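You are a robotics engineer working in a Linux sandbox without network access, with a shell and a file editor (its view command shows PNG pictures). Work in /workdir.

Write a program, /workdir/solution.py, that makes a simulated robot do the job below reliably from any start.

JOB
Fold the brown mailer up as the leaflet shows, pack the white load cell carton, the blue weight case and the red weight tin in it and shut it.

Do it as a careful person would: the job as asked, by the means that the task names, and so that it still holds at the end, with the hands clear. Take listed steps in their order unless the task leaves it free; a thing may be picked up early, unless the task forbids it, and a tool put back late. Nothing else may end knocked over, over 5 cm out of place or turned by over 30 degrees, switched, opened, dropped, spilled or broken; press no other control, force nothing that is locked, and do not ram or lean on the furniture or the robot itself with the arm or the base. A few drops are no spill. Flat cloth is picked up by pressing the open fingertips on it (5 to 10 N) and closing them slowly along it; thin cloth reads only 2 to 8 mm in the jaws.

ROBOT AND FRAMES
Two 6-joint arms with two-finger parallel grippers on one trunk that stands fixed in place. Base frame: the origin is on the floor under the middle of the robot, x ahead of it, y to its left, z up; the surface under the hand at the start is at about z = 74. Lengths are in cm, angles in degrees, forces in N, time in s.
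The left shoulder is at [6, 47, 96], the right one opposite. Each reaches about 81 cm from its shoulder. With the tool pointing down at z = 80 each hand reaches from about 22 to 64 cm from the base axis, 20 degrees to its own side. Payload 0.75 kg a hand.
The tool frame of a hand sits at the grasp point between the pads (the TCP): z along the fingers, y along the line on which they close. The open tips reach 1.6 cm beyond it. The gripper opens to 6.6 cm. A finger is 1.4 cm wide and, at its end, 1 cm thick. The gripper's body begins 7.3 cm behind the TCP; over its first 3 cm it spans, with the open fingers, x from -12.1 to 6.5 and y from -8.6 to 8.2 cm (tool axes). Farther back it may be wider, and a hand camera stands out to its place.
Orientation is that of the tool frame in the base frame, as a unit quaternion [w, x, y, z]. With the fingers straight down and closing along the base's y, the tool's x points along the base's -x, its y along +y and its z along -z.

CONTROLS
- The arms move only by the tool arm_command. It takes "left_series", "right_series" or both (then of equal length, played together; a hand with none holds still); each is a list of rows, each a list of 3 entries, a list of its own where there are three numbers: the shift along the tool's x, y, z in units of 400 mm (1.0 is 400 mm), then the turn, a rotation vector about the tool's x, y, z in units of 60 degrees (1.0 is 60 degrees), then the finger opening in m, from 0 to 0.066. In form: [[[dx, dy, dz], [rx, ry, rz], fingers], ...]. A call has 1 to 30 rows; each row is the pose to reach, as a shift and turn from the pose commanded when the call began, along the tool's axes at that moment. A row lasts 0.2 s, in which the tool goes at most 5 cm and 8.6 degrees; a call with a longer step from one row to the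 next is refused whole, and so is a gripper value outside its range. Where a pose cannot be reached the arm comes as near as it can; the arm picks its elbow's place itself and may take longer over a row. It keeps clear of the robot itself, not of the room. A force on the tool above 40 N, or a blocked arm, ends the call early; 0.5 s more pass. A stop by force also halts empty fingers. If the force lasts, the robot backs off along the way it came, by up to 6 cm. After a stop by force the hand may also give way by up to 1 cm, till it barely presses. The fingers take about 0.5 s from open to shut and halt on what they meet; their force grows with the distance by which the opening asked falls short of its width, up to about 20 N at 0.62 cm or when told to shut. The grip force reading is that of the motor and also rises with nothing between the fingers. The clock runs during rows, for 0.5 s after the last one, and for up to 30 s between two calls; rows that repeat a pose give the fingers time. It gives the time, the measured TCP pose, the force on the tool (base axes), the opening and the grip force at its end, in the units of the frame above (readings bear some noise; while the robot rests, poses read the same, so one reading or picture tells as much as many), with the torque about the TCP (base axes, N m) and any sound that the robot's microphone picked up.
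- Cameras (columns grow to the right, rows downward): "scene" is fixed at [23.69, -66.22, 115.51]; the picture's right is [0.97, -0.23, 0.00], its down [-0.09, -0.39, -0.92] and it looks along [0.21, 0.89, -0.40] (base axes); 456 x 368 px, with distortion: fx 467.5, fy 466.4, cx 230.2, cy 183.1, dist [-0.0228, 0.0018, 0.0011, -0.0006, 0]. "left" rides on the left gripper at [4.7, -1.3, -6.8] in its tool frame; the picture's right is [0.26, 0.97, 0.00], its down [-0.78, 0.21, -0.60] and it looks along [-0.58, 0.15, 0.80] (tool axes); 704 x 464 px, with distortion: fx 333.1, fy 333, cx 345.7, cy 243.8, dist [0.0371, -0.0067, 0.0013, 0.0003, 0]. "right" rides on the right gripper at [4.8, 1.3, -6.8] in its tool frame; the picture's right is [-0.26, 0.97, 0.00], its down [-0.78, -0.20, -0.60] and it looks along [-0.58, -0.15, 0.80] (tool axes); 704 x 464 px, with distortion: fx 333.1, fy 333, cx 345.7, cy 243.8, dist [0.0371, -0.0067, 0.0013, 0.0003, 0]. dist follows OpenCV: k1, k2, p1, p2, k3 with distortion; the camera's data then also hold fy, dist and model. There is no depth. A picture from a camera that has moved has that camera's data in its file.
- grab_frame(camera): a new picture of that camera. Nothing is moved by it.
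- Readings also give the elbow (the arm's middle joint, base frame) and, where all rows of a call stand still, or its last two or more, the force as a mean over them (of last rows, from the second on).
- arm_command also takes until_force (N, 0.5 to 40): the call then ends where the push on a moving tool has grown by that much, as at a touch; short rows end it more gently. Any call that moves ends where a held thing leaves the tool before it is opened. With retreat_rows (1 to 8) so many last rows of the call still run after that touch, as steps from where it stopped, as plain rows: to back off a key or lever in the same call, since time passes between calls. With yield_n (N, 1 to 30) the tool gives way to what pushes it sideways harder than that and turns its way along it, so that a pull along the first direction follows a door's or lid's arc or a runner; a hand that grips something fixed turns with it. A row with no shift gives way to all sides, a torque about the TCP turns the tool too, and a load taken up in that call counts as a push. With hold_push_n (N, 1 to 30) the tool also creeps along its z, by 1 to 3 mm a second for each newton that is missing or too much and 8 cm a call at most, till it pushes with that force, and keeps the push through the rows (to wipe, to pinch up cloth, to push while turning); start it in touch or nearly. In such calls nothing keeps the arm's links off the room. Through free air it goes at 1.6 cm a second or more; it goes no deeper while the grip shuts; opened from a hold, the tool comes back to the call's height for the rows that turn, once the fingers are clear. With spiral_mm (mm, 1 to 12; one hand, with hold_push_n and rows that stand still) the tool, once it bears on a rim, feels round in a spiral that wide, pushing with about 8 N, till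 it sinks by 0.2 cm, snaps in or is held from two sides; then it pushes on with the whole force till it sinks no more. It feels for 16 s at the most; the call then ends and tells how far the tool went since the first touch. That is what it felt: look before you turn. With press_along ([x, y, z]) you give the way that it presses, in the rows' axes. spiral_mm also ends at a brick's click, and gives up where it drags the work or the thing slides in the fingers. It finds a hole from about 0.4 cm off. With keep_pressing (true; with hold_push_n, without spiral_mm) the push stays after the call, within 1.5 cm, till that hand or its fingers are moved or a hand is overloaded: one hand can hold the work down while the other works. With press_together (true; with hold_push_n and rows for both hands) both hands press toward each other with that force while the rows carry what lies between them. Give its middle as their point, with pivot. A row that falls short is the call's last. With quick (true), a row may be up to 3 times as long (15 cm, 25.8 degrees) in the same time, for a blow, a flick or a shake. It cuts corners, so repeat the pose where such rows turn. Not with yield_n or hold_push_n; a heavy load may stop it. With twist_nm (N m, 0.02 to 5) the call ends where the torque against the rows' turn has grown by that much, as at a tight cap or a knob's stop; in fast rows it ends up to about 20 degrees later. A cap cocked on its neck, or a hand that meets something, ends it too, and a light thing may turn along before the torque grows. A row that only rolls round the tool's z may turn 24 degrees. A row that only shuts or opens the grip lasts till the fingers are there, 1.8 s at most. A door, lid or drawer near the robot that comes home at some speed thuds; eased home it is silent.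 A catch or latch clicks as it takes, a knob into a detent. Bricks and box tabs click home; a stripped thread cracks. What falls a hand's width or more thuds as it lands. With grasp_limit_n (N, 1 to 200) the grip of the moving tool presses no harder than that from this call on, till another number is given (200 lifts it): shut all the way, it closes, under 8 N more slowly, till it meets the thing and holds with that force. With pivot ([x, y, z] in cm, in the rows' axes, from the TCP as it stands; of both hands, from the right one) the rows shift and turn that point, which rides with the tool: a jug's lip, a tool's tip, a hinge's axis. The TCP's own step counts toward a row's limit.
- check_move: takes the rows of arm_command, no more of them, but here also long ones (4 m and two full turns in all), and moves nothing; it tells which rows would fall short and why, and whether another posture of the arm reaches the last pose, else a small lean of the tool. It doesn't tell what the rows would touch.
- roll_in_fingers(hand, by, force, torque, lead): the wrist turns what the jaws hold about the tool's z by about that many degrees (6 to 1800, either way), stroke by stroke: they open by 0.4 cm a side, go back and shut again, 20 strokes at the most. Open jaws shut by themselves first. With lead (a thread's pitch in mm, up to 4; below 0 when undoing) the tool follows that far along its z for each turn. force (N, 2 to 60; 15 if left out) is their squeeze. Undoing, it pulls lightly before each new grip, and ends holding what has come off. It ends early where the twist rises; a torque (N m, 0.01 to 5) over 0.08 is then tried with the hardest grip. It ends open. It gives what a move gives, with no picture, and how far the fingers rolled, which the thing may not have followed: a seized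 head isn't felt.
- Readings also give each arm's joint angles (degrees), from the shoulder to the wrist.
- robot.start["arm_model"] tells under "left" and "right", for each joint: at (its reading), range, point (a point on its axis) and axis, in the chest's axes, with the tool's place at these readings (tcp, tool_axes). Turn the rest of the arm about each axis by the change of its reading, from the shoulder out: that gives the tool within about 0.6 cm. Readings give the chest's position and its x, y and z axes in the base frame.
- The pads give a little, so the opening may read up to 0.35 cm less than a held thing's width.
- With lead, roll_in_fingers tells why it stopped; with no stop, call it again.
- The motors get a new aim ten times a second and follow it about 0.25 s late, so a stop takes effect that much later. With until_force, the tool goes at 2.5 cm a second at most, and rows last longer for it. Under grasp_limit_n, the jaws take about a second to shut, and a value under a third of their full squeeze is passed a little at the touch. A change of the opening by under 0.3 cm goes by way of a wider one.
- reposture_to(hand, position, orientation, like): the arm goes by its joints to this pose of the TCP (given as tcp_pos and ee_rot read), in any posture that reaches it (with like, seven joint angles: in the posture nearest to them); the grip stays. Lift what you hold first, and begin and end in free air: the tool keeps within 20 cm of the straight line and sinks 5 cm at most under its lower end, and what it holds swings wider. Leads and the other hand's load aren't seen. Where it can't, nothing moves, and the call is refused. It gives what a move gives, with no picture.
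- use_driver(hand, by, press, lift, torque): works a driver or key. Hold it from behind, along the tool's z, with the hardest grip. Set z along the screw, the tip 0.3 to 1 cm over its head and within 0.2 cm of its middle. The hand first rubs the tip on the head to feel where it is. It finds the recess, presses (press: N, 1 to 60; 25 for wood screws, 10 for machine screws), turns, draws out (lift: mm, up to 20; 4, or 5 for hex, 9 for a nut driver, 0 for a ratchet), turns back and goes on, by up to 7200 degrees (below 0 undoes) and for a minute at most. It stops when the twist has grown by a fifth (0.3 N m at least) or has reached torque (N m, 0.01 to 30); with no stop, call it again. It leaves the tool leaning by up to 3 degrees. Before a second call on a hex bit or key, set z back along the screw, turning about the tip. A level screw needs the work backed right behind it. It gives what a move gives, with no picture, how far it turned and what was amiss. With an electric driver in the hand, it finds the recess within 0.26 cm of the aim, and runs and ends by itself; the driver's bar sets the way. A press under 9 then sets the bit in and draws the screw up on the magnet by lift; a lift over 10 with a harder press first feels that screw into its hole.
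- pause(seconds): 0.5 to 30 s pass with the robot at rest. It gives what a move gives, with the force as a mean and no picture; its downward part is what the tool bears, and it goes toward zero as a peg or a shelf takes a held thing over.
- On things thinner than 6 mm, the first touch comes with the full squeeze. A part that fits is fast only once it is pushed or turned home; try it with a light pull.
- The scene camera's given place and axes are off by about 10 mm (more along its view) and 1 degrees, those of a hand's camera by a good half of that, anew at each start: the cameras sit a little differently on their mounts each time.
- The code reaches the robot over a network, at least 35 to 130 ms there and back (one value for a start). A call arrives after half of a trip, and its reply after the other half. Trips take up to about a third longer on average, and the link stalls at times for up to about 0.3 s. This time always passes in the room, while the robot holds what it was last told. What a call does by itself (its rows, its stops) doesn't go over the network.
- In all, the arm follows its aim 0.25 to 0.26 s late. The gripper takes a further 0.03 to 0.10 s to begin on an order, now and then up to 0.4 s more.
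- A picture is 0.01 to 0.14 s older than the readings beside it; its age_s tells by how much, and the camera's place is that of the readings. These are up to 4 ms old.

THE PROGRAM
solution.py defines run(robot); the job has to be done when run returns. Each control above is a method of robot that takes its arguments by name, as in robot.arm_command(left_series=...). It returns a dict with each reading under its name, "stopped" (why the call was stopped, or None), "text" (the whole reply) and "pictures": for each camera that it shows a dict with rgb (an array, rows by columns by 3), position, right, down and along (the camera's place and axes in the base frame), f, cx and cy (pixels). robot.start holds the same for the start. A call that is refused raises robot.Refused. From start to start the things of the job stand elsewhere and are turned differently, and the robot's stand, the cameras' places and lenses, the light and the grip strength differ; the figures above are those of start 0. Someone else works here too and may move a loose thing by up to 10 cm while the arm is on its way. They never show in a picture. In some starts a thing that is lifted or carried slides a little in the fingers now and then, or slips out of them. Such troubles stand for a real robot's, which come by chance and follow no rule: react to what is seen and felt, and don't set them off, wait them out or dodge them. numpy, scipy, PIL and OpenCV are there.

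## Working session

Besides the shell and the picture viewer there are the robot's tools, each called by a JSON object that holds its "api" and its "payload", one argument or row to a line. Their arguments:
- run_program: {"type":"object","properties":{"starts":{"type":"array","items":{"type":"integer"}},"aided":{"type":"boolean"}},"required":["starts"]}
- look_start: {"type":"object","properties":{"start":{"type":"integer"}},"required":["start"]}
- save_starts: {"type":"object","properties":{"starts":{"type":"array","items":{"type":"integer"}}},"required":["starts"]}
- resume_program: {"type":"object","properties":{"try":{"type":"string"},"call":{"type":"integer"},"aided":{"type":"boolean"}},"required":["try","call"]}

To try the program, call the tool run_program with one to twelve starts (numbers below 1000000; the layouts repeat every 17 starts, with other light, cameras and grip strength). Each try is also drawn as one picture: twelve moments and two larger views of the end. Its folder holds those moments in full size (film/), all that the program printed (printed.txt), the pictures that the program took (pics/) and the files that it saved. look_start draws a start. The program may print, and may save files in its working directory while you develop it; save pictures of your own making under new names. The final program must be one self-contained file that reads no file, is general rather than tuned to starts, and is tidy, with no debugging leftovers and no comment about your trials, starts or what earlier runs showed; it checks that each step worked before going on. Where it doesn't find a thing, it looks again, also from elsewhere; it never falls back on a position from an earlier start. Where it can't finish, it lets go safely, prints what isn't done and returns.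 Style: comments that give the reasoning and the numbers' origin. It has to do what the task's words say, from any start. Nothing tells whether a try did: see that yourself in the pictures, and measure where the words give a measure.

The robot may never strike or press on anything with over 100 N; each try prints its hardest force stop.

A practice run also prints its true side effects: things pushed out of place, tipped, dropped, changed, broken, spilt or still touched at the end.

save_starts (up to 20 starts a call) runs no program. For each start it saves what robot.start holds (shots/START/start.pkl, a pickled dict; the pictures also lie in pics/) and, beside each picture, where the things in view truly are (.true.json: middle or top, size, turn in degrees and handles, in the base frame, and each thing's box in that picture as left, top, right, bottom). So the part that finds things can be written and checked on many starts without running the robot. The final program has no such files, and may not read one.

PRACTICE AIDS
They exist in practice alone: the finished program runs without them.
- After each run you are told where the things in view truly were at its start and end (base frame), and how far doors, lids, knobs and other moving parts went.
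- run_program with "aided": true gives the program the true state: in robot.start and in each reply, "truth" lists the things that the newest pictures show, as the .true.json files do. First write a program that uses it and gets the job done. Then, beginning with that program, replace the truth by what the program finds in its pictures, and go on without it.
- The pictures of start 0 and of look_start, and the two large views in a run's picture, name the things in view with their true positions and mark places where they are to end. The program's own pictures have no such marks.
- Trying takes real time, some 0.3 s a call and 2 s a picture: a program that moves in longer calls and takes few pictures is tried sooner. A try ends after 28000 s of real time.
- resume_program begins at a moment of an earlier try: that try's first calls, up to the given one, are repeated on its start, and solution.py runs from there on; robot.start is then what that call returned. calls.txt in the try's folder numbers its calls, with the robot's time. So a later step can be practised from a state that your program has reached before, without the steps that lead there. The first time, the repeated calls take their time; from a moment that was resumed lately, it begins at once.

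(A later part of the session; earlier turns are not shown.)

```bash
cd /workdir; cat src/10_maths.py src/20_arm.py src/30_mailer.py
```

```text
"""Fold the brown mailer, pack the carton, the case and the tin in it, and shut it.

The program keeps a model of the mailer (its place and the angle of each crease) and fits it to the hand
cameras' pictures after every action. Each step is repeated until those pictures show that it worked.
Lengths are in cm, angles in degrees and forces in N. A pose is a 4 x 4 matrix, and a hand's pose is that
of its fingertips.
"""
import itertools
import math
from collections import namedtuple

import cv2
import numpy as np
from scipy import ndimage
from scipy.optimize import least_squares
from scipy.sparse.csgraph import dijkstra
from scipy.spatial import cKDTree
from scipy.spatial.distance import cdist
from scipy.spatial.transform import Rotation

HANDS = ('left', 'right')
SIDE = {'left': 1, 'right': -1}
OTHER = {'left': 'right', 'right': 'left'}
TABLE = 74.0
EX, EY, EZ = np.eye(3)


class Snag(Exception):
    """An action went otherwise than planned; the hands draw back and the step is tried again."""


class GiveUp(Exception):
    """The job cannot be finished."""


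# ---------------------------------------------------------------------------------------------- geometry

def vec(*values):
    return np.array(values, float)


def unit(v):
    return v / np.maximum(np.linalg.norm(v, axis=-1, keepdims=True), 1e-9)


def cos_sin(angle):
    return math.cos(math.radians(angle)), math.sin(math.radians(angle))


def turn(rotvec):
    """The rotation matrix of a rotation vector in degrees."""
    return cv2.Rodrigues(np.radians(np.asarray(rotvec, float)))[0]


def turn_of(R):
    return np.degrees(Rotation.from_matrix(R).as_rotvec())


def pose(p, R=np.eye(3)):
    T = np.eye(4)
    T[:3, :3], T[:3, 3] = R, p
    return T


def shift(x, y, z):
    return pose((x, y, z))


def flat_pose(x, y, heading):
    return pose((x, y, TABLE), turn(EZ * heading))


def heading_of(T):
    return math.degrees(math.atan2(T[1, 0], T[0, 0]))


def twist(v):
    """A small correction: three angles, then three lengths."""
    return pose(v[3:], turn(v[:3]))


def inv(T):
    return pose(-T[:3, :3].T @ T[:3, 3], T[:3, :3].T)


def apply(T, points):
    return np.asarray(points, float) @ T[:3, :3].T + T[:3, 3]


def blend(A, B, s):
    return pose(A[:3, 3] + (B[:3, 3] - A[:3, 3]) * s, A[:3, :3] @ turn(turn_of(A[:3, :3].T @ B[:3, :3]) * s))


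def gap(A, B):
    """The distance and the angle between two poses."""
    c = (np.trace(A[:3, :3].T @ B[:3, :3]) - 1) / 2
    return np.linalg.norm(A[:3, 3] - B[:3, 3]), math.degrees(math.acos(np.clip(c, -1, 1)))


def wrap(angle):
    return (angle + 180) % 360 - 180


def tool(yaw=0, lean=0, towards=0):
    """Fingers down and turned by yaw; then the hand leans so that its body goes towards that bearing."""
    c, s = cos_sin(towards)
    return turn(vec(-s, c, 0) * lean) @ turn(EZ * yaw) @ np.diag([-1.0, 1.0, -1.0])


def steps(start, end, count):
    """count even steps from start (left out) to end."""
    return np.linspace(np.asarray(start, float), np.asarray(end, float), count + 1)[1:]


# ---------------------------------------------------------------------------------------------- the arms

# Link lengths and the upper arm's 11.3 degree crank are those of arm_model; the tips are 1.6 past the TCP.
TIP = 1.6
UPPER_ARM, FOREARM, HAND_LENGTH, CRANK = 30.58, 30.0, 19.97 + TIP, 11.3
# The joints' ranges, narrowed where the elbow or the wrist comes straight and the posture could flip.
JOINT_LOW = vec(-175, -104, 20, -175, 10, -175)
JOINT_HIGH = vec(175, 70, 178, 175, 126, 175)
JOINT_STIFFNESS = vec(43, 265, 227, 10, 37, 10)  # N m per radian
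JOINT_SAG = vec(0, 0.16, 0.11, 0.5, 0.3, 0)  # degrees per N m of the arm's own weight
JOINT_PLAY = vec(0.09, 0.2, 0.42, 0.2, 0.2, 0.2)  # degrees that friction holds a joint back
# Where the cameras are said to ride on the hands, in the tips' frame; the true mounts are calibrated.
MOUNT = {'left': pose((4.74, -1.27, -8.36), turn((-31.14, -23.97, 72.4))),
         'right': pose((4.74, 1.27, -8.36), turn((-25.67, -33.35, 100.79)))}

Links = namedtuple('Links', 'origins axes tip')
Row = namedtuple('Row', 'pose grip load', defaults=(None,))


def links(hand, q):
    """The joints' origins and axes and the tips' pose, for one set of joint angles or a stack of them."""
    a = np.radians(np.moveaxis(np.asarray(q, float), -1, 0))[..., None]
    out = np.cos(a[0]) * EX + np.sin(a[0]) * EY
    up = np.broadcast_to(EZ, out.shape)
    across = np.cross(up, out)
    rise = math.radians(90 - CRANK) - a[1]
    slope = rise + math.radians(CRANK) - a[2]
    fore = out * np.cos(slope) + up * np.sin(slope)
    shoulder = np.broadcast_to(vec(6, 47 * SIDE[hand], 96), out.shape)
    elbow = shoulder + UPPER_ARM * (out * np.cos(rise) + up * np.sin(rise))
    wrist = elbow + FOREARM * fore
    pitch = across * np.cos(a[3]) + np.cross(fore, across) * np.sin(a[3])
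    z = fore * np.cos(a[4]) + np.cross(pitch, fore) * np.sin(a[4])
    y = pitch * np.cos(a[5]) + np.cross(z, pitch) * np.sin(a[5])
    tip = np.zeros(out.shape[:-1] + (4, 4))
    tip[..., :3, :] = np.stack([np.cross(y, z), y, z, wrist + HAND_LENGTH * z], -1)
    tip[..., 3, 3] = 1
    return Links(np.stack([shoulder, shoulder, elbow, wrist, wrist, wrist], -2),
                 np.stack([up, across, across, fore, pitch, z], -2), tip)


def solve(hand, T):
    """The joint angles, elbow up and wrist bent, for one pose or a stack of them."""
    def angle(a, b, axis):
        return np.arctan2((np.cross(a, b) * axis).sum(-1), (a * b).sum(-1))

    z = T[..., :3, 2]
    d = T[..., :3, 3] - HAND_LENGTH * z - vec(6, 47 * SIDE[hand], 96)
    reach = np.linalg.norm(d, axis=-1)
    out = unit(d * vec(1, 1, 0))
    rise = np.arcsin(d[..., 2] / reach) + np.arccos(
        np.clip((UPPER_ARM ** 2 + reach ** 2 - FOREARM ** 2) / (2 * UPPER_ARM * reach), -1, 1))
    fore = unit(d - UPPER_ARM * (out * np.cos(rise)[..., None] + EZ * np.sin(rise)[..., None]))
    slope = np.arctan2(fore[..., 2], (fore * out).sum(-1))
    pitch = unit(np.cross(fore, z))
    q = np.stack([np.arctan2(d[..., 1], d[..., 0]), -rise, rise - slope, angle(np.cross(EZ, out), pitch, fore),
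                  angle(fore, z, pitch), angle(pitch, T[..., :3, 1], z)], -1)
    return np.degrees(q) + vec(0, 90 - CRANK, CRANK, 0, 0, 0)


def joint_margin(q):
    return np.minimum(q - JOINT_LOW, JOINT_HIGH - q).min(-1)


def joint_torques(L, point, force):
    return (np.cross(point - L.origins, force) * L.axes).sum(-1) / 100


class Arm:
    """One arm: what has been learnt about its errors, and where it was last sent."""

    def __init__(self, hand, reading):
        self.hand = hand
        self.offset, self.base = np.zeros(6), np.eye(4)  # how far the readings lie from the truth
        self.mount = MOUNT[hand]
        self.way = np.zeros(6)  # the side from which friction holds each joint back, -1 to 1
        self.bias = np.zeros(6)  # the part of the joints' lag that the model misses
        self.command, self.q, self.grip = reading, solve(hand, reading), 6.6

    def joints(self, T):
        """The joint readings at which the tips truly are at T."""
        return solve(self.hand, inv(self.base) @ T) - self.offset

    def place(self, q):
        return self.base @ links(self.hand, q + self.offset).tip

    @property
    def aim(self):
        return self.place(self.q)

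    def lead(self, q, load=None):
        """The pose to command so that the soft joints come to rest at q while the tips exert load."""
        self.way = np.clip(self.way + (q - self.q) / 0.1, -1, 1)
        self.q = q
        L = links(self.hand, q)
        # The upper arm, the forearm and the hand weigh about 8 N each.
        centres = [(L.origins[1] + L.origins[2]) / 2, (L.origins[2] + L.origins[3]) / 2,
                   apply(L.tip, (-1.5, 0, 9.5 - HAND_LENGTH))]
        weight = sum(joint_torques(L, centre, -8 * EZ) * (np.arange(6) < carriers)
                     for centre, carriers in zip(centres, (2, 3, 6)))
        play = JOINT_PLAY + vec(0, 0.09, 0, 0, 0, 0) * abs(weight)
        ahead = play * self.way - JOINT_SAG * weight - self.bias
        if load is not None:
            torque = joint_torques(L, L.tip[:3, 3], load[:3])
            if len(load) == 6:
                torque = torque + L.axes @ load[3:] / 100
            ahead = ahead + np.degrees(torque / JOINT_STIFFNESS)
        return links(self.hand, q + ahead).tip


class Hands:
    """Moves the two hands through true poses in the base frame."""

    def __init__(self, robot):
        self.robot, self.reply, self.heard = robot, robot.start, ''
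        self.arm = {hand: Arm(hand, self.reading(hand)) for hand in HANDS}
        self.unsure = set(HANDS)  # hands whose commanded pose is known only roughly

    def reading(self, hand):
        w, x, y, z = self.reply[hand + '_ee_rot']
        return pose(self.reply[hand + '_tcp_pos'], Rotation.from_quat([x, y, z, w]).as_matrix()) @ shift(0, 0, TIP)

    def joints(self, hand):
        return solve(hand, self.reading(hand))

    def tip(self, hand):
        return self.arm[hand].place(self.joints(hand))

    def aim(self, hand):
        return self.arm[hand].aim

    def width(self, hand):
        return self.reply[hand + '_gripper_width']

    def call(self, control, **arguments):
        """Use one of the robot's controls, and note its readings and what the microphone heard."""
        try:
            self.reply = getattr(self.robot, control)(**arguments)
        except self.robot.Refused as refusal:
            self.unsure.update(HANDS)
            raise Snag(f'{control} was refused: {refusal}')
        self.heard += ' '.join(line for line in self.reply['text'].split('\n') if line.startswith('heard'))

    def wait(self, seconds):
        self.call('pause', seconds=seconds)

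    def anchor(self, hand):
        """Rows count from the commanded pose, which no reading gives; one absolute move makes it known."""
        arm = self.arm[hand]
        T = arm.lead(arm.q)
        x, y, z, w = Rotation.from_matrix(T[:3, :3]).as_quat()
        try:
            self.call('reposture_to', hand=hand, position=apply(T, (0, 0, -TIP)).tolist(), orientation=[w, x, y, z],
                      like=self.reply[hand + '_joint angles'])
        except Snag:
            return
        arm.command = T
        self.unsure.discard(hand)

    def encode(self, hand, rows):
        """Rows of true poses as rows of arm_command."""
        arm, back, encoded = self.arm[hand], shift(0, 0, -TIP), []
        origin = inv(arm.command @ back)
        for row in rows:
            T = arm.lead(arm.joints(row.pose), row.load)
            distance, angle = gap(arm.command @ back, T @ back)
            # A row may go 5 cm and 8.6 degrees; what is cut off here is made up in the next one.
            arm.command = blend(arm.command, T, 1 / max(1, distance / 4.7, angle / 8.4))
            arm.grip = float(np.clip(row.grip, 0, 6.6))
            step = origin @ arm.command @ back
            encoded.append([(step[:3, 3] / 40).tolist(), (turn_of(step[:3, :3]) / 60).tolist(),
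                            min(arm.grip / 100, 0.066)])
        return encoded

    def play(self, series, free=False):
        """Play rows for one hand or both. Returns False where something left the fingers on the way.

        In free air the joints' remaining lag is learnt at the end; in touch it would be the load's.
        """
        for hand, rows in series.items():
            if joint_margin(self.arm[hand].joints(np.array([row.pose for row in rows])))[1:].min(initial=0) < -4:
                raise Snag(f'the {hand} hand cannot reach that far')
        count = max(len(rows) for rows in series.values())
        for first in range(0, count, 30):
            span = range(first, min(count, first + 30))
            calls = {hand + '_series': self.encode(hand, [rows[min(k, len(rows) - 1)] for k in span])
                     for hand, rows in series.items()}
            self.call('arm_command', **calls)
            lines = self.reply['text'].split('\n')
            trouble = self.reply['stopped'] or next((line for line in lines if 'out of reach' in line), None)
            if trouble:
                # The command is now the pose measured at the stop, and the arm has since sagged below it.
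                for hand in series:
                    arm = self.arm[hand]
                    arm.q, arm.way = self.joints(hand), np.zeros(6)
                    arm.command = arm.lead(arm.q)
                    self.unsure.add(hand)
                if 'left the tool' in trouble:
                    return False
                raise Snag(trouble)
        if free:
            for hand in series:
                self.arm[hand].bias += 0.6 * np.clip(self.joints(hand) - self.arm[hand].q, -1.5, 1.5)
        return True

    def line(self, hand, poses, grip=None, pace=2.0, rest=0, load=None):
        """Rows straight through the poses at pace cm a row, and rest more rows at the last one."""
        grip = self.arm[hand].grip if grip is None else grip
        A, rows = self.aim(hand), []
        for B in poses:
            distance, angle = gap(A, B)
            count = max(1, math.ceil(max(distance / pace, angle / min(6.5, 5 * pace))))
            rows += [Row(blend(A, B, s), grip, load) for s in steps(0, 1, count)]
            A = B
        return rows + rows[-1:] * rest

    def move(self, hand, *poses, grip=None, pace=2.0, rest=0, load=None, free=False):
        return self.play({hand: self.line(hand, poses, grip, pace, rest, load)}, free)

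    def jaws(self, hand, grip):
        return self.move(hand, self.aim(hand), grip=grip, rest=3)


# ---------------------------------------------------------------------------------------------- the mailer

# The mailer's frame lies on the table under the middle of its floor, with X towards the lid and Y to the
# left. Panels are given as they lie in the flat blank; the sizes are the blank's own, measured in pictures.
CARD = 0.3
Panel = namedtuple('Panel', 'parent hinge axis outline')


def blank_panels():
    def mirrored(half):
        return half + [(x, -y) for x, y in half[::-1]]

    ear = [(5.9, 8.5), (5.9, 13.2), (6.3, 13.65), (9.6, 13.65), (11.0, 11.05), (11.15, 8.5)]
    table = {  # name: parent, a point on the crease, the way outward from it, outline
        'base': (None, (0, 0), (1, 0), mirrored([(-5.65, 8.82), (5.65, 8.82)])),
        'front': ('base', (-5.65, 0), (-1, 0), mirrored([(-5.65, 8.5), (-11.35, 8.5)])),
        'back': ('base', (5.65, 0), (1, 0), mirrored([(5.65, 8.5), (11.42, 8.5)])),
        'lid': ('back', (11.42, 0), (1, 0), mirrored([(11.42, 7.7), (22.35, 7.7)])),
        'tuck': ('lid', (22.35, 0), (1, 0),
                 mirrored([(22.35, 7.25), (25.3, 7.25), (26.2, 7.07), (26.93, 6.58), (27.42, 5.85), (27.6, 4.95)]))}
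    for hand in HANDS:
        for name, (parent, y, outline) in {
                'front ear': ('front', 8.5, [(-x, y) for x, y in ear]),
                'back ear': ('back', 8.5, ear),
                'outer': ('base', 8.82, [(-5.78, 8.82), (-5.78, 14.65), (5.78, 14.65), (5.78, 8.82)]),
                'top': (hand + ' outer', 14.65, [(-5.35, 14.65), (-5.35, 15.3), (5.35, 15.3), (5.35, 14.65)]),
                'inner': (hand + ' top', 15.3, [(-5.35, 15.3), (-5.05, 20.78), (5.05, 20.78), (5.35, 15.3)]),
                'wing': ('lid', 7.7, [(11.7, 7.7), (11.75, 8.35), (12.1, 9.1), (12.7, 10.05), (14.2, 11.3),
                                      (16.25, 12.55), (20.0, 12.55), (21.75, 7.7)])}.items():
            s = SIDE[hand]
            table[f'{hand} {name}'] = (parent, (0, s * y), (0, s), [(a, s * b) for a, b in outline])
    return {name: Panel(parent, vec(*hinge, CARD / 2), np.cross(vec(*outward, 0), EZ), np.array(outline, float))
            for name, (parent, hinge, outward, outline) in table.items()}


PANELS = blank_panels()
CREASES = list(PANELS)[1:]
BLANK_CENTRE = vec(5.3, 0, 0)  # of its area; no corner lies more than 23.2 from it


def frames(angles):
    """For each panel, the pose that takes its points from the flat blank to the mailer folded so."""
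    result = {'base': np.eye(4)}
    for name in CREASES:
        parent, hinge, axis, _ = PANELS[name]
        R = turn(axis * angles.get(name, 0))
        result[name] = result[parent] @ pose(hinge - R @ hinge, R)
    return result


def along_outline(outline, spacing):
    """Points round a polygon, and the direction of the edge at each."""
    points, directions = [], []
    for a, b in zip(outline, np.roll(outline, -1, 0)):
        count = max(1, round(np.linalg.norm(b - a) / spacing))
        points += [a + (b - a) * (k + 0.5) / count for k in range(count)]
        directions += [unit(b - a)] * count
    return np.array(points), np.array(directions)


def cover(outline, heights, spacing=0.8):
    """Points spread over a polygon at each of the heights."""
    grid = itertools.product(*[np.arange(low, high, spacing) for low, high in zip(outline.min(0), outline.max(0))])
    inside = [p for p in grid if cv2.pointPolygonTest(outline.astype(np.float32), p, False) > 0]
    points = np.vstack([outline, along_outline(outline, spacing)[0], *inside])
    return np.vstack([np.c_[points, np.full(len(points), z)] for z in heights])


PANEL_POINTS = {name: cover(panel.outline, [CARD / 2]) for name, panel in PANELS.items()}


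class Mailer:
    """Where the mailer is believed to be, and how far each crease is folded (inward counts up)."""

    def __init__(self, place):
        self.place = vec(*place)
        self.angles = dict.fromkeys(CREASES, 0.0)

    @property
    def state(self):
        return np.r_[self.place, list(self.angles.values())]

    @state.setter
    def state(self, values):
        self.place, self.angles = values[:3], dict(zip(CREASES, values[3:]))

    def guess(self, changes):
        return np.r_[self.place, list({**self.angles, **changes}.values())]

    @property
    def pose(self):
        return flat_pose(*self.place)

    def at(self, p, R=np.eye(3)):
        return self.pose @ pose(p, R)

    def frames(self, changes=None):
        """The panels' poses in the base frame, with some creases at other angles if wanted."""
        M = self.pose
        return {name: M @ F for name, F in frames({**self.angles, **(changes or {})}).items()}

    def points(self, changes=None):
        return np.vstack([apply(F, PANEL_POINTS[name]) for name, F in self.frames(changes).items()])
```

```bash
cd /workdir; cat src/40_space.py src/55_table.py
```

```text
# ---------------------------------------------------------------------------------------------- free space

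# Rows of x, y, z and radius in the tips' frame: balls that cover one finger (y from its pad), and the rest
# of the hand: the jaws' rail, the block that reaches to x = -11.7, the camera and the wrist.
FINGER_BALLS = np.array([(0, 0.45, -0.6, 0.75)] + [(s * x, y, z, r) for s in (1, -1) for x, y, z, r in (
    (0.5, 0.5, -1.8, 0.7), (0.9, 0.75, -3.2, 0.9), (1.2, 1.05, -4.8, 1.15), (1.5, 1.25, -6.8, 1.45))])
BODY_BALLS = np.array([(-9.2, 0, -12.9, 3.1), (-5.5, 0, -13.2, 2.3), (5.0, 0, -9.8, 2.5)]
                      + [(x, y, -10.3, 2.1) for x in (-1.2, 1.2) for y in (-6, -3, 0, 3, 6)]
                      + [(0, 0, z, 3.9) for z in (-14.5, -18, -21.6)])
FOREARM_RADIUS = 3.5
SELF_MARGIN = 2.0  # the robot itself refuses to come closer to its other arm or its stand
STAND_FRONT, STAND_TOP = 18.0, 83.0
FAR_LIMIT = 65.0  # the arms work short of the table's far side, where tall things such as the leaflet stand


def arm_balls(arm, q, grip, cargo=()):
    """The centres (postures, balls, 3) and radii of balls round the hand, its cargo and the forearm."""
    fingers = FINGER_BALLS + vec(0, grip / 2, 0, 0)
    balls = np.vstack([BODY_BALLS, fingers, fingers * vec(1, -1, 1, 1), *cargo])
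    L = links(arm.hand, np.atleast_2d(q) + arm.offset)
    hand = balls[:, :3] @ L.tip[:, :3, :3].transpose(0, 2, 1) + L.tip[:, None, :3, 3]
    wrist, elbow = L.origins[:, 3:4], L.origins[:, 2:3]
    forearm = wrist + (elbow - wrist) * steps(0, 1, 7)[:, None]
    return apply(arm.base, np.concatenate([hand, forearm], 1)), np.r_[balls[:, 3], [FOREARM_RADIUS] * 7]


class Space:
    """The room that one arm has among the obstacles' points and beside the other arm."""

    def __init__(self, arm, other, points, grip, cargo=()):
        self.arm, self.grip, self.cargo = arm, grip, cargo
        self.tree = cKDTree(np.vstack([points[points[:, 2] > TABLE + 0.45], (0, 0, 0)]))  # flat card counts as table
        centres, self.other_radii = arm_balls(other, other.q, other.grip)
        self.other_centres = centres[0]

    def clearance(self, q, touching=()):
        """The least clearance at each posture; three degrees from a joint's end count as one cm.

        touching names what the fingers are meant to meet: the 'table', 'things' or both.
        """
        centres, radii = arm_balls(self.arm, q, self.grip, self.cargo)
        x, z = centres[..., 0], centres[..., 2]
        rooms = {'things': self.tree.query(centres, distance_upper_bound=9)[0] - CARD / 2, 'table': z - TABLE - CARD}
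        for kind in touching:
            rooms[kind][:, len(BODY_BALLS):-7] = 9
        room = np.minimum(*rooms.values())
        other = cdist(centres.reshape(-1, 3), self.other_centres) - self.other_radii
        stand = np.hypot(np.maximum(x - STAND_FRONT, 0), np.maximum(z - STAND_TOP, 0))
        robot = np.minimum(other.min(1).reshape(x.shape), stand) - SELF_MARGIN
        far = FAR_LIMIT + (z - TABLE) / 4 - x
        far[:, len(BODY_BALLS):-7] += 8  # the fingers may follow an item that has been put there
        room = np.minimum.reduce([room, robot, far]) - radii
        # With the wrist sharply bent, the hand's block can meet its own forearm.
        own = np.linalg.norm(centres[:, :1] - centres[:, -7:], axis=-1).min(1) - radii[0] - FOREARM_RADIUS
        # Its base and upper arm are taken as an upright post of 9 cm radius at the shoulder.
        post = np.hypot(x - 6, centres[..., 1] - 47 * SIDE[self.arm.hand]) - 9 - SELF_MARGIN - radii
        return np.minimum.reduce([room.min(1), own, post[:, :-7].min(1), joint_margin(np.atleast_2d(q)) / 3])

    def stride(self, qa, qb, pace=3.5):
        """Postures from qa to qb by the joints, close enough to be rows."""
        tips = self.arm.place(np.vstack([qa, steps(qa, qb, 6)]))
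        distance, angle = np.max([gap(A, B) for A, B in zip(tips, tips[1:])], 0) * 6
        return steps(qa, qb, math.ceil(max(distance / pace, angle / 7.2, 0.1)))

    def route(self, goal, rng, margin):
        """Corners of a clear way to the goal: the shortest through raised and random postures, or None."""
        ends = [self.arm.q, goal]
        nodes = list(ends)
        for q in ends:
            T = self.arm.place(q)
            nodes += [self.arm.joints(shift(0, 0, up) @ T @ shift(0, 0, -back))
                      for up, back in ((4, 0), (9, 0), (16, 0), (0, 4), (4, 8))]
        for spread in (10, 20, 35):
            bases = np.array(nodes[:12])[rng.integers(12, size=(2, 150))]
            samples = bases[0] + (bases[1] - bases[0]) * rng.random((150, 1))
            samples += rng.normal(size=(150, 6)) * spread * vec(0.7, 0.7, 0.7, 1, 1, 1.3)
            nodes += list(samples[self.clearance(samples) > margin + 1][:30])
            # A leg may be as tight as its ends are: the way begins and ends close to the work.
            needs = np.minimum(self.clearance(np.array(nodes)) - 0.15, margin)
            cost = cdist(*[np.array(nodes) * vec(1, 1, 0.8, 0.4, 0.5, 0.4)] * 2) + 6
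            cost *= 1 + (margin - np.minimum.outer(needs, needs)) / 2
            barred = np.flatnonzero(needs[2:] < 0.4 * margin) + 2
            cost[barred], cost[:, barred] = 0, 0
            checked = set()
            for _ in range(120):
                after = dijkstra(cost, indices=1, return_predecessors=True)[1]
                if after[0] < 0:
                    break
                chain = [0]
                while chain[-1] != 1:
                    chain.append(after[chain[-1]])
                for a, b in set(zip(chain, chain[1:])) - checked:
                    leg = self.stride(nodes[a], nodes[b], 1.2)
                    done = np.linalg.norm(self.arm.place(leg)[:, :3, 3] - self.arm.place(
                        np.array([nodes[a], nodes[b]]))[:, None, :3, 3], axis=-1)
                    if (self.clearance(leg) < np.minimum((needs[[a, b], None] + done / 8).min(0), margin)).any():
                        cost[a, b] = cost[b, a] = 0
                        break
                    checked.add((a, b))
                else:
                    return [nodes[k] for k in chain]
        return None


# ---------------------------------------------------------------------------------------------- the table

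ITEM_HEIGHT = 1.7
BEARINGS = np.array([cos_sin(angle) for angle in range(0, 360, 10)])
FINGER_CORNERS = np.array([(x * wide, y * thick, -back) for back, wide, thick in ((0, 0.7, 0.9), (2, 1.3, 1.0))
                           for x in (-1, 1) for y in (-1, 1)])

Grip = namedtuple('Grip', 'pose width lean skew')  # the hand's pose in the item's frame


def support(R, normal):
    """How far from a plane with this normal the tips' frame lies when the shut fingers, turned by R, touch it."""
    return -(FINGER_CORNERS @ R.T @ normal).min()


class Item:
    """One of the things to pack, and where it was last seen: x, y and the heading of its length."""

    def __init__(self, name, colour, length, width, rounding, slot):
        self.name, self.colour, self.length, self.width, self.slot = name, colour, length, width, slot
        self.outline = np.sign(BEARINGS.round(3)) * (vec(length, width) / 2 - rounding) + BEARINGS * rounding
        self.headings = range(0, 360, 15 if length == width else 180)  # turns that make no difference
        self.packed_by = length if length < 6 else width  # the span that leaves the fingers room in the box
        self.place, self.level = None, 0.0  # level: how far above the table it stands

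    def pose(self):
        return shift(0, 0, self.level) @ flat_pose(*self.place)

    def prism(self, low=0.0, high=ITEM_HEIGHT):
        return np.vstack([np.c_[self.outline, np.full(len(self.outline), z)] for z in (low, high)])

    def points(self):
        return apply(self.pose(), cover(cv2.convexHull(self.outline.astype(np.float32))[:, 0], (0.6, 1.5), 0.7))

    def grips(self, most_lean, skews=(0,)):
        """Ways to hold it through its middle. The hand leans about the closing line, so the pads stay flat.

        A long thing that lies across the line of reach may have to be taken askew.
        """
        spans = [(0, self.width)] + [(90, self.length)] * (self.width < self.length < 6)
        grips = []
        for (across, width), heading, skew, lean in itertools.product(
                spans, self.headings, skews if self.length > 6 else (0,), range(-most_lean, most_lean + 1, 6)):
            R = turn(EZ * (across + heading + skew)) @ tool(0, lean, 180)
            depth = (ITEM_HEIGHT / 2 - support(R, EZ) - 0.2) / -R[2, 2]  # the tips stay 0.2 above the ground
            grips.append(Grip(pose(EZ * ITEM_HEIGHT / 2 + R[:, 2] * depth, R), width, abs(lean), abs(skew)))
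        return grips

    def cargo(self, grip):
        """Balls that cover it, in the frame of the tips that hold it."""
        centres = apply(inv(grip.pose), np.c_[self.outline[::3] * 0.8, np.full(12, ITEM_HEIGHT / 2)])
        return [np.c_[centres, np.full(12, 1.0)]]

    def candidates(self, view):
        """The places of all blobs in the view that have this item's colour and size, each with its misfit."""
        mask = cv2.morphologyEx((getattr(view, self.colour) > 0.5).astype(np.uint8), cv2.MORPH_CLOSE, np.ones((3, 3)))
        prism = self.prism(self.level + 0.1, self.level + ITEM_HEIGHT)
        for contour in cv2.findContours(mask, cv2.RETR_LIST, cv2.CHAIN_APPROX_SIMPLE)[0]:
            hull = cv2.convexHull(contour)
            footprint = view.ground(hull[:, 0], TABLE + self.level + ITEM_HEIGHT * 0.7)[:, :2].astype(np.float32)
            distance = np.linalg.norm(np.r_[footprint.mean(0), TABLE] - view.camera[:3, 3])
            if distance > 55 or not 0.55 < cv2.contourArea(footprint) / (self.length * self.width) < 2:
                continue
            # All three have a white top or label, which tape rolls and spacers lack.
            inside = cv2.fillConvexPoly(np.zeros_like(mask), hull, 1)
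            if view.white[inside > 0].mean() < (0.75 if self.colour == 'white' else 0.12):
                continue
            if self.colour == 'white' and (view.red + view.blue)[cv2.dilate(inside, np.ones((7, 7))) > 0].mean() > 0.08:
                continue
            centre, sides, angle = cv2.minAreaRect(footprint)
            extents = (hull[:, 0] @ BEARINGS.T).max(0) + 0.5

            def misfits(place):
                reach = (view.project(apply(flat_pose(*place), prism)) @ BEARINGS.T).max(0)
                return (reach - extents) * distance / view.lens[0, 0]

            fit = least_squares(misfits, (*centre, angle + 90 * (sides[0] < sides[1])), loss='soft_l1', f_scale=0.2,
                                x_scale=(1, 1, 15))
            yield math.sqrt((fit.fun ** 2).mean()), fit.x

    def locate(self, views):
        """Take the place that fits best; a true sighting fits to 0.3 cm. Returns whether there was one."""
        found = [pair for view in views for pair in self.candidates(view) if pair[0] < 0.3]
        if found:
            self.place = min(found, key=lambda pair: pair[0])[1]
        return bool(found)


class Table:
    """Whatever else stands on the table: a block of cells that count as solid until a camera sees through them."""

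    LOW, HIGH, LEVELS = (20, -62), (66, 62), (0.5, 2.0, 3.5, 5.0, 6.5)

    def __init__(self):
        self.cells = np.stack(np.meshgrid(*map(np.arange, self.LOW, self.HIGH), indexing='ij'), -1)
        self.mat = np.zeros(self.cells.shape[:2], bool)
        self.solid = np.ones((len(self.LEVELS), *self.mat.shape), bool)

    def carve(self, view):
        """Free the cells through which the view shows the mat, as far as it is sharp enough for small parts."""
        clear = cv2.erode(cv2.dilate(view.mat, np.ones((3, 3))), np.ones((9, 9)))  # grain goes, small parts grow
        near = np.linalg.norm(self.cells - view.camera[:2, 3], axis=-1) < 42
        self.mat |= view.level(view.mat, self.LOW, self.HIGH, 1) > 0.9
        for solid, z in zip(self.solid, self.LEVELS):
            solid &= ~near | (view.level(clear, self.LOW, self.HIGH, 1, TABLE + z) < 0.9)

    def vacate(self, points):
        """Free the cells under a thing that is kept track of by itself."""
        self.solid[:, cKDTree(points[:, :2]).query(self.cells)[0] < 2.5] = False

    @property
    def edge(self):
        """The x of the mat's near edge."""
        return self.LOW[0] + np.argmax(self.mat.sum(1) > 25)

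    def points(self):
        standing = np.logical_and.accumulate(self.solid) & (self.cells[..., 0] > self.edge + 1)
        return np.vstack([np.c_[self.cells[solid], np.full(solid.sum(), TABLE + z)]
                          for solid, z in zip(standing, self.LEVELS)])
```

```bash
cd /workdir; cat src/60_worker.py src/70_carry.py
```

```text
# ---------------------------------------------------------------------------------------------- moving and looking

STAND_BY = {hand: pose((33, 45 * SIDE[hand], 102), tool(-15 * SIDE[hand])) for hand in HANDS}
Hold = namedtuple('Hold', 'hand pose force tip')


class Worker(Hands):
    """Moves the hands about the table, and keeps track of what lies on it."""

    def __init__(self, robot):
        super().__init__(robot)
        self.rng = np.random.default_rng(0)
        self.table, self.mailer = Table(), None
        # Sizes as measured in pictures; the slots in the box leave room for the fingers and the lid's flaps.
        self.items = [Item('white load cell carton', 'white', 8.8, 3.4, 0.05, (0.4, 3.55, 0)),
                      Item('blue weight case', 'blue', 5.6, 4.4, 0.5, (2.6, -2.5, 90)),
                      Item('red weight tin', 'red', 4.4, 4.4, 2.2, (-2.3, -2.7, 0))]
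        self.outcomes = [{}]  # what may have become of the creases since the last look, the likeliest first
        self.slack = dict.fromkeys(CREASES, 0.01)  # how far each crease may move while others are worked
        self.mounts, self.sightings, self.rests = {}, [], []
        self.held = None  # the hand that keeps the mailer from sliding

    def space(self, hand, grip=None, changes=None, cargo=(), without=()):
        points = [self.table.points()]
        points += [item.points() for item in self.items if item.place is not None and item not in without]
        if self.mailer:
            points += [self.mailer.points(outcome) for outcome in ([changes] if changes else self.outcomes)]
        arm = self.arm[hand]
        return Space(arm, self.arm[OTHER[hand]], np.vstack(points), arm.grip if grip is None else grip, cargo)

    def fly(self, hand, T, grip=None, cargo=(), pace=3.5):
        """Go to T through free air; the jaws take their new opening on the way."""
        self.release(hand)
        if hand in self.unsure:
            self.anchor(hand)
        arm = self.arm[hand]
        grip = arm.grip if grip is None else grip
        space = self.space(hand, max(grip, arm.grip, self.width(hand)), cargo=cargo)
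        corners = space.route(arm.joints(T), self.rng, 2.0) or space.route(arm.joints(T), self.rng, 1.0)
        if corners is None:
            raise Snag(f'the {hand} hand has no clear way')
        path = np.vstack([space.stride(a, b, pace) for a, b in zip(corners, corners[1:])])
        arm.bias *= 0.5
        return self.play({hand: [Row(P, grip) for P in arm.place(path)] + [Row(T, grip)]}, free=True)

    def stand_by(self, *hands):
        for hand in hands:
            if gap(self.aim(hand), STAND_BY[hand])[0] > 1:
                self.fly(hand, STAND_BY[hand])

    def rise(self, hand, height, pace=1.5):
        return self.move(hand, shift(0, 0, height) @ self.aim(hand), pace=pace)

    def roomiest(self, hand, options, stages):
        """The option that leaves the hand's body most room; a stage is (an option's pose, grip, changed creases).

        A joint that leaps from one stage to the next shows that the wrist comes straight in between.
        """
        q = np.array([self.arm[hand].joints(np.array([pose_of(option) for option in options])) for pose_of, *_ in stages])
        rooms = [self.space(hand, grip, changes).clearance(postures, ('table', 'things'))
                 for postures, (_, grip, changes) in zip(q, stages)]
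        return options[np.minimum(np.min([*rooms, 4 - abs(np.diff(q, axis=0)).max((0, 2)) / 20], 0), 2.5).argmax()]

    def touch(self, hand, T, force):
        """Lower the fingertips on a level surface expected at T and press. Returns the pose at which they rest."""
        self.move(hand, shift(0, 0, 0.7) @ T, rest=1, free=True)
        for _ in range(3):
            # 3 N sink a free hand by a third of a cm or so; one that stays higher has met the surface.
            self.move(hand, T, pace=0.3, rest=1, load=-3 * EZ)
            above = self.tip(hand)[2, 3] - T[2, 3]
            T = shift(0, 0, above) @ T
            if above > 0.6:
                raise Snag(f'something lies under the {hand} hand')
            if above > -0.12:
                break
        # The last bit of the way has to lead down, or the joints' friction would be allowed for the wrong way.
        self.arm[hand].q = self.arm[hand].joints(shift(0, 0, 0.2) @ T)
        self.move(hand, T, pace=0.1, rest=2, load=-force * EZ)
        return T

    def hold(self, hand, spot, R, force, *names):
        """Press the mailer on the table at that spot, and see how it lies now."""
        T = self.mailer.at((*spot, CARD + support(R, EZ)), R)
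        if not (self.held and self.held.hand == hand and gap(self.held.pose, T)[0] < 2 > gap(self.held.pose, T)[1] / 5):
            self.release(*HANDS)
            if self.space(hand, 0).clearance(self.arm[hand].joints(shift(0, 0, 5) @ T))[0] < 2:
                self.stand_by(OTHER[hand])
            self.fly(hand, shift(0, 0, 5) @ T, 0)
            self.held = Hold(hand, self.touch(hand, T, force), force, self.tip(hand)[:3, 3])
            self.confirm(*names)
        self.held = self.held._replace(force=force)

    def release(self, *hands):
        if self.held and self.held.hand in hands:
            hand, self.held = self.held.hand, None
            if self.width(hand) > 0.5:
                self.jaws(hand, 2.5)
            self.move(hand, self.aim(hand) @ shift(0, 0, -1.5), self.aim(hand) @ shift(0, 0, -7), pace=1.5)

    def picture(self, hand):
        view = View(self.robot.grab_frame(camera=hand)['pictures'][hand], self.arm[hand])
        view.grip = self.width(hand)
        return view

    def viewpoints(self, hand, target, distances, tilt, count=600):
        """Postures with room round them from which the camera sees the target just above the fingertips."""
        arm = self.arm[hand]
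        sight = unit(arm.mount[:3, :3] @ vec(0, -0.3, 1))
        aiming = turn(unit(np.cross(sight, EZ)) * math.degrees(math.acos(sight[2])))
        poses = []
        for yaw, lean, towards, distance in self.rng.uniform((-180, 0, -180, distances[0]),
                                                             (180, 1, 180, distances[1]), (count, 4)):
            R = tool(yaw, tilt * math.sqrt(lean), towards)
            poses.append(pose(target - distance * R[:, 2], R @ aiming) @ shift(*-arm.mount[:3, 3]))
        q = arm.joints(np.array(poses))
        q = q[self.space(hand, 6.6).clearance(q) > 2.5]
        return q[np.argsort(abs(q - arm.q).max(1))]

    def view_from(self, hand, q):
        self.fly(hand, self.arm[hand].place(q), 6.6)
        return self.picture(hand)

    def glance(self, spot, hands=HANDS, distances=(34, 42), tilt=25):
        """A view of that spot on the table, steeply from above if an arm can get there."""
        for steepness in (tilt, tilt + 15, tilt + 30):
            for hand in sorted(hands, key=lambda hand: -SIDE[hand] * spot[1]):
                postures = self.viewpoints(hand, vec(*spot[:2], TABLE), distances, steepness)
                if len(postures):
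                    return self.view_from(hand, postures[0])
        raise Snag('no camera gets a view of that spot')

    def best_view(self, hands, doubt, wanted):
        """The view that promises to bring the doubts about the mailer closest to what is wanted."""
        guess, choices = Mailer(self.mailer.place), []
        states = [self.mailer.guess(self.outcomes[0]) - doubt * k * (np.arange(len(doubt)) > 2) for k in (0, 1)]
        guess.state = states[0]
        centre = (guess.points().min(0) + guess.points().max(0)) / 2
        for hand in hands:
            arm, other = self.arm[hand], self.arm[OTHER[hand]]
            # A lid that is nearly shut sticks out of the box's outline only when seen from low down.
            postures = self.viewpoints(hand, centre, (26, 38), 75 if guess.angles['lid'] > 80 else 50)
            for q in postures[:90:3]:
                eye = Eye(self.lens, self.size, arm.place(q) @ arm.mount)
                hidden = sum(eye.shadow(centres[0], radii) for centres, radii in
                             (arm_balls(arm, q, 6.6), arm_balls(other, other.q, other.grip)))
                cost = abs(q - arm.q).max() / 150
                for guess.state in states:
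                    uv, _, by_state, by_camera = silhouette(eye, guess)
                    behind = eye.ground(uv)[:, 0]  # the card shows against the mat only
                    rows = np.c_[by_state, by_camera][(sample(hidden, uv) == 0) & (behind > self.table.edge)
                                                      & (behind < FAR_LIMIT)]
                    cost += np.log1p((doubts(rows.T @ rows / 3 ** 2, doubt) / wanted) ** 2).sum() / 2
                choices.append((cost, hand, q))
        if not choices:
            raise Snag('no camera gets a view of the mailer')
        return self.view_from(*min(choices, key=lambda choice: choice[0])[1:])

    def look(self, *names):
        """Find where the mailer lies and which outcome came about; the named creases are wanted to 4 degrees."""
        mailer, views = self.mailer, []
        hands = [OTHER[self.held.hand]] if self.held else HANDS
        moved = {name for outcome in self.outcomes for name in outcome}
        self.slack.update(dict.fromkeys(moved, 4.0))
        spread = np.r_[1.0, 1.0, 3.0, [12.0 if name in moved else self.slack[name] for name in CREASES]]
        wanted = np.r_[0.2, 0.2, 0.8, [5.0 if name in names else 14.0 for name in CREASES]]
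        guesses, doubt = [mailer.guess(outcome) for outcome in self.outcomes], spread
        for _ in range(4):
            views.append(self.best_view(hands, doubt, wanted))
            doubt, share = recognise(mailer, views, guesses, spread)
            if share < 0.66:  # someone has moved it, or a flap is not where it was
                mailer.state = guesses[0]
                regain(mailer, views)
                spread = np.r_[1.5, 1.5, 5.0, np.maximum(spread[3:], np.where(spread[3:] > 1, 12, 2))]
                doubt, share = recognise(mailer, views, [np.r_[mailer.place, g[3:]] for g in guesses], spread)
            if share < 0.66:
                doubt = spread
            elif (doubt <= wanted).all():
                break
        if share < 0.5:
            mailer.state = guesses[0]
            raise Snag('the mailer cannot be made out')
        self.outcomes = [{}]
        return views

    def confirm(self, *names):
        """Look once more just before acting: someone may have moved the mailer while the arms were on their way."""
        before = self.mailer.pose
        self.look(*names)
        distance, angle = gap(before, self.mailer.pose)
        if distance > 1.5 or angle > 6:
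            raise Snag('the mailer has moved')

    def sight(self, view):
        """Note where the camera stood relative to the flat blank, whose outline serves as a calibration target."""
        camera, blank = self.arm[view.hand].place(view.q) @ self.arm[view.hand].mount, Mailer(self.mailer.place)
        for searched in (False, True):
            view.camera = camera
            if searched:
                blank.place = vec(*find_blank(view)[0])
            information, share = fit_outline(blank, [view], blank.state, np.full(len(blank.state), 1e-3),
                                             vec(4, 4, 4, 2, 2, 2), (30, 20, 12, 8, 5, 3, 3))
            if share > 0.6:
                # Once an arm is roughly calibrated, a blank that shows far from its place has been moved.
                seen = camera @ inv(view.camera) @ blank.pose
                if gap(seen, self.mailer.pose)[0] > 2 and sum(s.hand == view.hand for s in self.sightings) > 2:
                    self.rests.append(vec(*seen[:2, 3], heading_of(seen)))
                floor = np.diag(vec(0.1, 0.1, 0.1, 0.05, 0.05, 0.05) ** 2)
                root = np.linalg.cholesky(np.linalg.inv(np.linalg.inv(information[-6:, -6:] + 0.05 * np.eye(6)) + floor)).T
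                self.sightings.append(Sighting(view.hand, view.q, inv(blank.pose) @ view.camera, root, len(self.rests) - 1))
                return

    def gauge(self, count):
        """Calibrate both arms from count views each of the flat blank, from postures as unlike as may be."""
        self.rests.append(self.mailer.place)
        views = []
        for hand in HANDS:
            self.stand_by(OTHER[hand])
            wanted = len(self.sightings) + count
            for _ in range(2 * count):
                postures = self.viewpoints(hand, apply(self.mailer.pose, BLANK_CENTRE), (27, 38), 50)
                if len(self.sightings) == wanted or not len(postures):
                    break
                earlier = [seen.q for seen in self.sightings + views if seen.hand == hand] or [self.arm[hand].q]
                novelty = cdist(postures, earlier, 'seuclidean', V=vec(1, 1, 1, 4, 2, 12)).min(1)
                travel = abs(postures - self.arm[hand].q).max(1)
                views.append(self.view_from(hand, postures[(novelty - travel / 4).argmax()]))
                self.sight(views[-1])
                self.recalibrate()
        return views

    def recalibrate(self):
        while self.sightings:
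            misfits, rests = calibrate(self.arm, self.mounts, self.sightings, self.rests)
            if misfits.max() < 7:  # true sightings miss by 1 to 3 standard deviations
                self.rests, self.mailer.place = rests, rests[-1]
                return
            del self.sightings[misfits.argmax()]

    def survey(self):
        """Find the blank, calibrate the arms on it, and map the table."""
        spots = {'left': [(42, 22), (46, 45)], 'right': [(45, -12), (44, -38), (54, -28)]}
        views = []
        for hand in HANDS:
            self.stand_by(OTHER[hand])
            views += [self.glance(spot, [hand]) for spot in spots[hand]]
        self.lens, self.size = views[0].lens, views[0].size
        for hand in HANDS:
            self.mounts[hand] = fit_mount([view for view in views if view.hand == hand])
            self.arm[hand].mount = MOUNT[hand] @ twist(self.mounts[hand][0])
        for view in views:
            place, score = find_blank(view)
            if score > 0.3:
                break
        else:
            raise Snag('no flat blank in sight')
        self.mailer = Mailer(place)
        views += self.gauge(6)
        for view in views:
            view.camera = self.arm[view.hand].place(view.q) @ self.arm[view.hand].mount
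            self.table.carve(view)
        for thing in [item for item in self.items if item.locate(views)] + [self.mailer]:
            self.table.vacate(thing.points())


# ---------------------------------------------------------------------------------------------- carrying

# Where the mailer is worked on: short of the table's far side while it is flat, then clear of the near edge,
# then where both hands reach into it and round its lid, and last where the left hand reaches behind it.
WORK, FOLD, PACK, SHUT = vec(35.8, 7, 0), vec(41.5, 6.5, 0), vec(33.7, -0.5, 0), vec(35.8, 3, 5)
MIDDLE = vec(36, -3)  # both hands reach this spot with ease
LOCKED_WALL = {hand: {f'{hand} {part}': angle for part, angle in (
    ('outer', 90), ('top', 82), ('inner', 97), ('front ear', 90), ('back ear', 90))} for hand in HANDS}
OPEN_BOX = {'front': 85, 'back': 85, 'lid': -48, **LOCKED_WALL['left'], **LOCKED_WALL['right']}


class Carrier(Worker):
    """Picks the items up and puts them down."""

    def find(self, item):
        """Look where it was last seen, then round about (it may have been moved 10 cm), then all over the table.

        The box's walls hide what lies in it from any camera that is not straight above it.
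        """
        def glances():
            box = [(self.mailer.place, 4)] * 2 * int(self.mailer.angles['front'] > 45)
            if item.place is not None:
                yield from box * int(np.linalg.norm(item.place[:2] - self.mailer.place[:2]) < 8)
                yield from [(item.place[:2] + step, 25) for step in ((0, 0), (-6, -9), (6, 9))]
            yield from box + [((x, y), 25) for y in (-12, 12, -34, 36) for x in (38, 52)]

        for spot, tilt in glances():
            if self.spot(item, self.glance(spot, distances=(26, 38), tilt=tilt)):
                return
        item.place = None
        raise Snag(f'the {item.name} is nowhere to be seen')

    def spot(self, item, view):
        """Locate the item in one view, on the table or on the floor of the box."""
        item.level = 0.0
        if not item.locate([view]):
            return False
        if (abs(apply(inv(self.mailer.pose), np.r_[item.place[:2], 0])[:2]) < (5.5, 8)).all():
            item.level = CARD
            item.locate([view])
        self.table.vacate(item.points())
        return True

    def packed(self, item):
        """Whether it lies between the walls, clear of where the tuck flap and the wings will come down."""
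        if item.place is None:
            return False
        return (abs(apply(inv(self.mailer.pose), item.points())[:, :2] - (0.35, 0)) < (5.3, 7.5)).all()

    def room(self, hand, items, poses, opening):
        """The hand's clearance as it comes down to each of the poses, these items apart."""
        q = self.arm[hand].joints(np.vstack([shift(0, 0, up) @ poses for up in (0, 3.5, 7)]))
        return self.space(hand, opening, without=items).clearance(q, ['table']).reshape(3, -1).min(0)

    def plan_carry(self, item, targets, costs, grips, least_room):
        """The hand, grip and target (a pose of the item) that leave most room at least cost, or None."""
        plans = []
        for hand in HANDS:
            at_pick = self.room(hand, [item], item.pose() @ [grip.pose for grip in grips], self.opening(item))
            merit = np.minimum(at_pick, 1.5) - [grip.lean / 50 + grip.width / 4 + grip.skew / 15 for grip in grips]
            enough = len(plans) + 12
            for k in [k for k in np.argsort(-merit) if at_pick[k] > -0.1][:40]:
                at_put = self.room(hand, [item], targets @ grips[k].pose, grips[k].width + 0.6)
                turning = abs(self.arm[hand].joints(targets @ grips[k].pose)
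                              - self.arm[hand].joints(item.pose() @ grips[k].pose))[:, 5]
                total = merit[k] + np.minimum(at_put, 1.5) + np.minimum(at_put, 0) - costs - turning / 400
                total[at_put < least_room] = -np.inf
                if total.max() > -np.inf:
                    plans.append((total.max(), hand, grips[k], targets[total.argmax()]))
                if len(plans) == enough:
                    break
        return max(plans, key=lambda plan: plan[0])[1:] if plans else None

    def packing_room(self, item, poses):
        """The room that a hand will have to take the item from each of the poses, beside the open box, and pack it."""
        mailer, self.mailer = self.mailer, Mailer(PACK)
        self.mailer.angles.update(OPEN_BOX)
        slot = self.mailer.at((*item.slot[:2], CARD), turn(EZ * item.slot[2]))
        grips = np.array([grip.pose for grip in item.grips(18) if grip.width == item.packed_by])
        rooms = [np.full(len(poses), -9.0)]
        for hand in HANDS:
            at_put = np.max([self.room(hand, self.items, slot @ twist((0, 0, spin, 0, 0, 0)) @ grips,
                                       item.packed_by + 0.6) for spin in (0, 180)], 0)
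            usable = grips[at_put > -0.2]
            rooms += [self.room(hand, [item], poses @ grip, self.opening(item))
                      for grip in usable[::max(1, len(usable) // 9)]]
        self.mailer = mailer
        return np.max(rooms, 0)

    def opening(self, item):
        return min(6.6, item.width + 2.8)

    def holds(self, hand, grip):
        slack = 0.4 + grip.skew / 20  # askew, the pads may stay on their edges; they give by up to 0.35
        return grip.width - 0.7 < self.width(hand) < grip.width + slack

    def pick(self, hand, item, grip):
        """Look closely from above, where the arm's errors are the same as at the grip, and take the item."""
        expected, T = item.pose(), item.pose() @ grip.pose
        perches = [shift(0, 0, up) @ T @ shift(back, 0, 0) for up in (8, 11, 14) for back in (3, 1, 0)]
        room = self.space(hand, 6.6).clearance(self.arm[hand].joints(np.array(perches)))
        self.fly(hand, perches[np.minimum(room, 1.5).argmax()], 6.6)
        if not self.spot(item, self.picture(hand)):
            self.find(item)
        item.place[2] = min((item.place[2] + turn for turn in item.headings) if len(item.headings) == 2 else
                            [heading_of(expected)], key=lambda heading: abs(wrap(heading - heading_of(expected))))
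        if gap(expected, item.pose())[0] > 1.2 or gap(expected, item.pose())[1] > 10:
            raise Snag(f'the {item.name} has moved')
        T = item.pose() @ grip.pose
        if gap(self.aim(hand), T)[0] > 16:
            self.fly(hand, shift(0, 0, 8) @ T)
        self.move(hand, shift(0, 0, 7) @ T, shift(0, 0, 2.3) @ T, grip=self.opening(item), rest=1, free=True)
        self.move(hand, T, pace=0.8, rest=1)
        self.jaws(hand, 0)
        if not self.holds(hand, grip):
            self.jaws(hand, self.opening(item))
            raise Snag(f'the fingers missed the {item.name}')

    def carry(self, item, hand, grip, target):
        self.pick(hand, item, grip)
        T, source, item.place = target @ grip.pose, item.place, None
        try:
            kept = (self.rise(hand, 8 if item.level else 3, 1.2) and self.holds(hand, grip)
                    and self.fly(hand, shift(0, 0, 7.5 if target[2, 3] > TABLE else 3) @ T, 0, item.cargo(grip), 2.5)
                    and self.holds(hand, grip) and self.move(hand, shift(0, 0, 0.6) @ T, pace=1.2, rest=1, free=True)
                    and self.move(hand, T, pace=0.3, rest=1))
        finally:
            under = self.tip(hand) @ inv(grip.pose)
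            item.place, item.level = vec(*under[:2, 3], heading_of(under)), target[2, 3] - TABLE
        self.jaws(hand, max(grip.width, self.width(hand)) + 0.6)
        self.rise(hand, 8 if item.level else 5)
        if not kept:
            print(f'The {item.name} slipped out of the fingers; looking for it.')

    def free_places(self, item, reserved):
        """Poses of the item that are clear of the reserved points and of everything else, and by how much."""
        others = [other.points() for other in self.items if other is not item and other.place is not None]
        taken = cKDTree(np.vstack([self.table.points(), *others])[:, :2])
        barred = cKDTree(reserved[:, :2])
        spots = np.array(list(itertools.product(np.arange(self.table.edge + 4, 60, 1.5), np.arange(-44, 45, 1.5))))
        spots = spots[(np.hypot(spots[:, 0] - 6, abs(spots[:, 1]) - 47) < 57) & (taken.query(spots)[0] > item.width / 2)
                      & (barred.query(spots)[0] > item.width / 2)]
        poses = np.array([flat_pose(*spot, heading) for spot in spots for heading in range(0, 360, 30)]).reshape(-1, 4, 4)
        rims = (item.prism()[:36] @ poses[:, :3, :3].transpose(0, 2, 1) + poses[:, None, :3, 3])[..., :2]
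        room = np.minimum.reduce([taken.query(rims)[0] - 0.7, barred.query(rims)[0] - 1.5,
                                  rims[..., 0] - self.table.edge - 1]).min(1)
        return poses[room > 0], np.minimum(room[room > 0], 2)

    def park(self, item, reserved):
        """Put the item down clear of the reserved points, where it will be easy to pick up.

        Where the hand that reaches it reaches no such place, it hands the item on by way of the middle.
        """
        self.stand_by(*HANDS)
        for relay in (False, True)[:1 + (np.linalg.norm(item.place[:2] - MIDDLE) > 8)]:
            targets, room = self.free_places(item, self.mailer.points() if relay else reserved)
            costs = np.linalg.norm(targets[:, :2, 3] - (MIDDLE if relay else item.place[:2]), axis=1)
            costs = costs / (4 if relay else 25) - room
            order = np.argsort(costs)
            order = np.r_[order[:100], order[100::max(1, len(order) // 200)]]
            if len(order) and not relay:
                costs[order] -= 2 * np.clip(self.packing_room(item, targets[order]), -1, 1.2)
            plan = len(order) and self.plan_carry(item, targets[order], costs[order],
                                                  item.grips(48, (0, 14, -14, 28, -28)), 0)
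            if plan:
                return self.carry(item, *plan)
        raise Snag(f'there is no way to move the {item.name} aside')

    def pack(self, item):
        """Put it in its slot, or as near to it as the others allow. Far things are first brought nearer."""
        self.stand_by(*HANDS)
        x, y, heading = item.slot
        others = [other.points() for other in self.items if other is not item and self.packed(other)]
        taken = cKDTree(np.vstack([(0, 0, 0), *others])[:, :2])
        targets, costs = [], []
        for dx, dy in itertools.product((0, -0.3, 0.3, -0.7, 0.7), (0, -0.3, 0.3, -0.7, 0.7)):
            T = self.mailer.at((x + dx, y + dy, CARD), turn(EZ * heading))
            rim = apply(T, item.prism())
            extent = abs(apply(inv(self.mailer.pose), rim)[:, :2] - (0.2, 0)).max(0)
            room = min(taken.query(rim[:, :2])[0].min(), *(vec(5.05, 7.3) - extent))
            if room > 0.1:
                targets += [T @ pose((0, 0, 0), turn(EZ * spin)) for spin in item.headings]
                costs += [2.5 * math.hypot(dx, dy) - 3 * min(room, 0.35)] * len(item.headings)
        if not targets:
            raise Snag(f'there is no room in the box for the {item.name}')
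        # A finger may brush a wall: the box is light and gives way.
        plan = self.plan_carry(item, np.array(targets), np.array(costs), item.grips(24), -0.45)
        if plan:
            self.carry(item, *plan)
        else:
            self.park(item, np.vstack([self.mailer.points(), apply(self.mailer.pose, cover(BEARINGS * 14, [0]))]))
```

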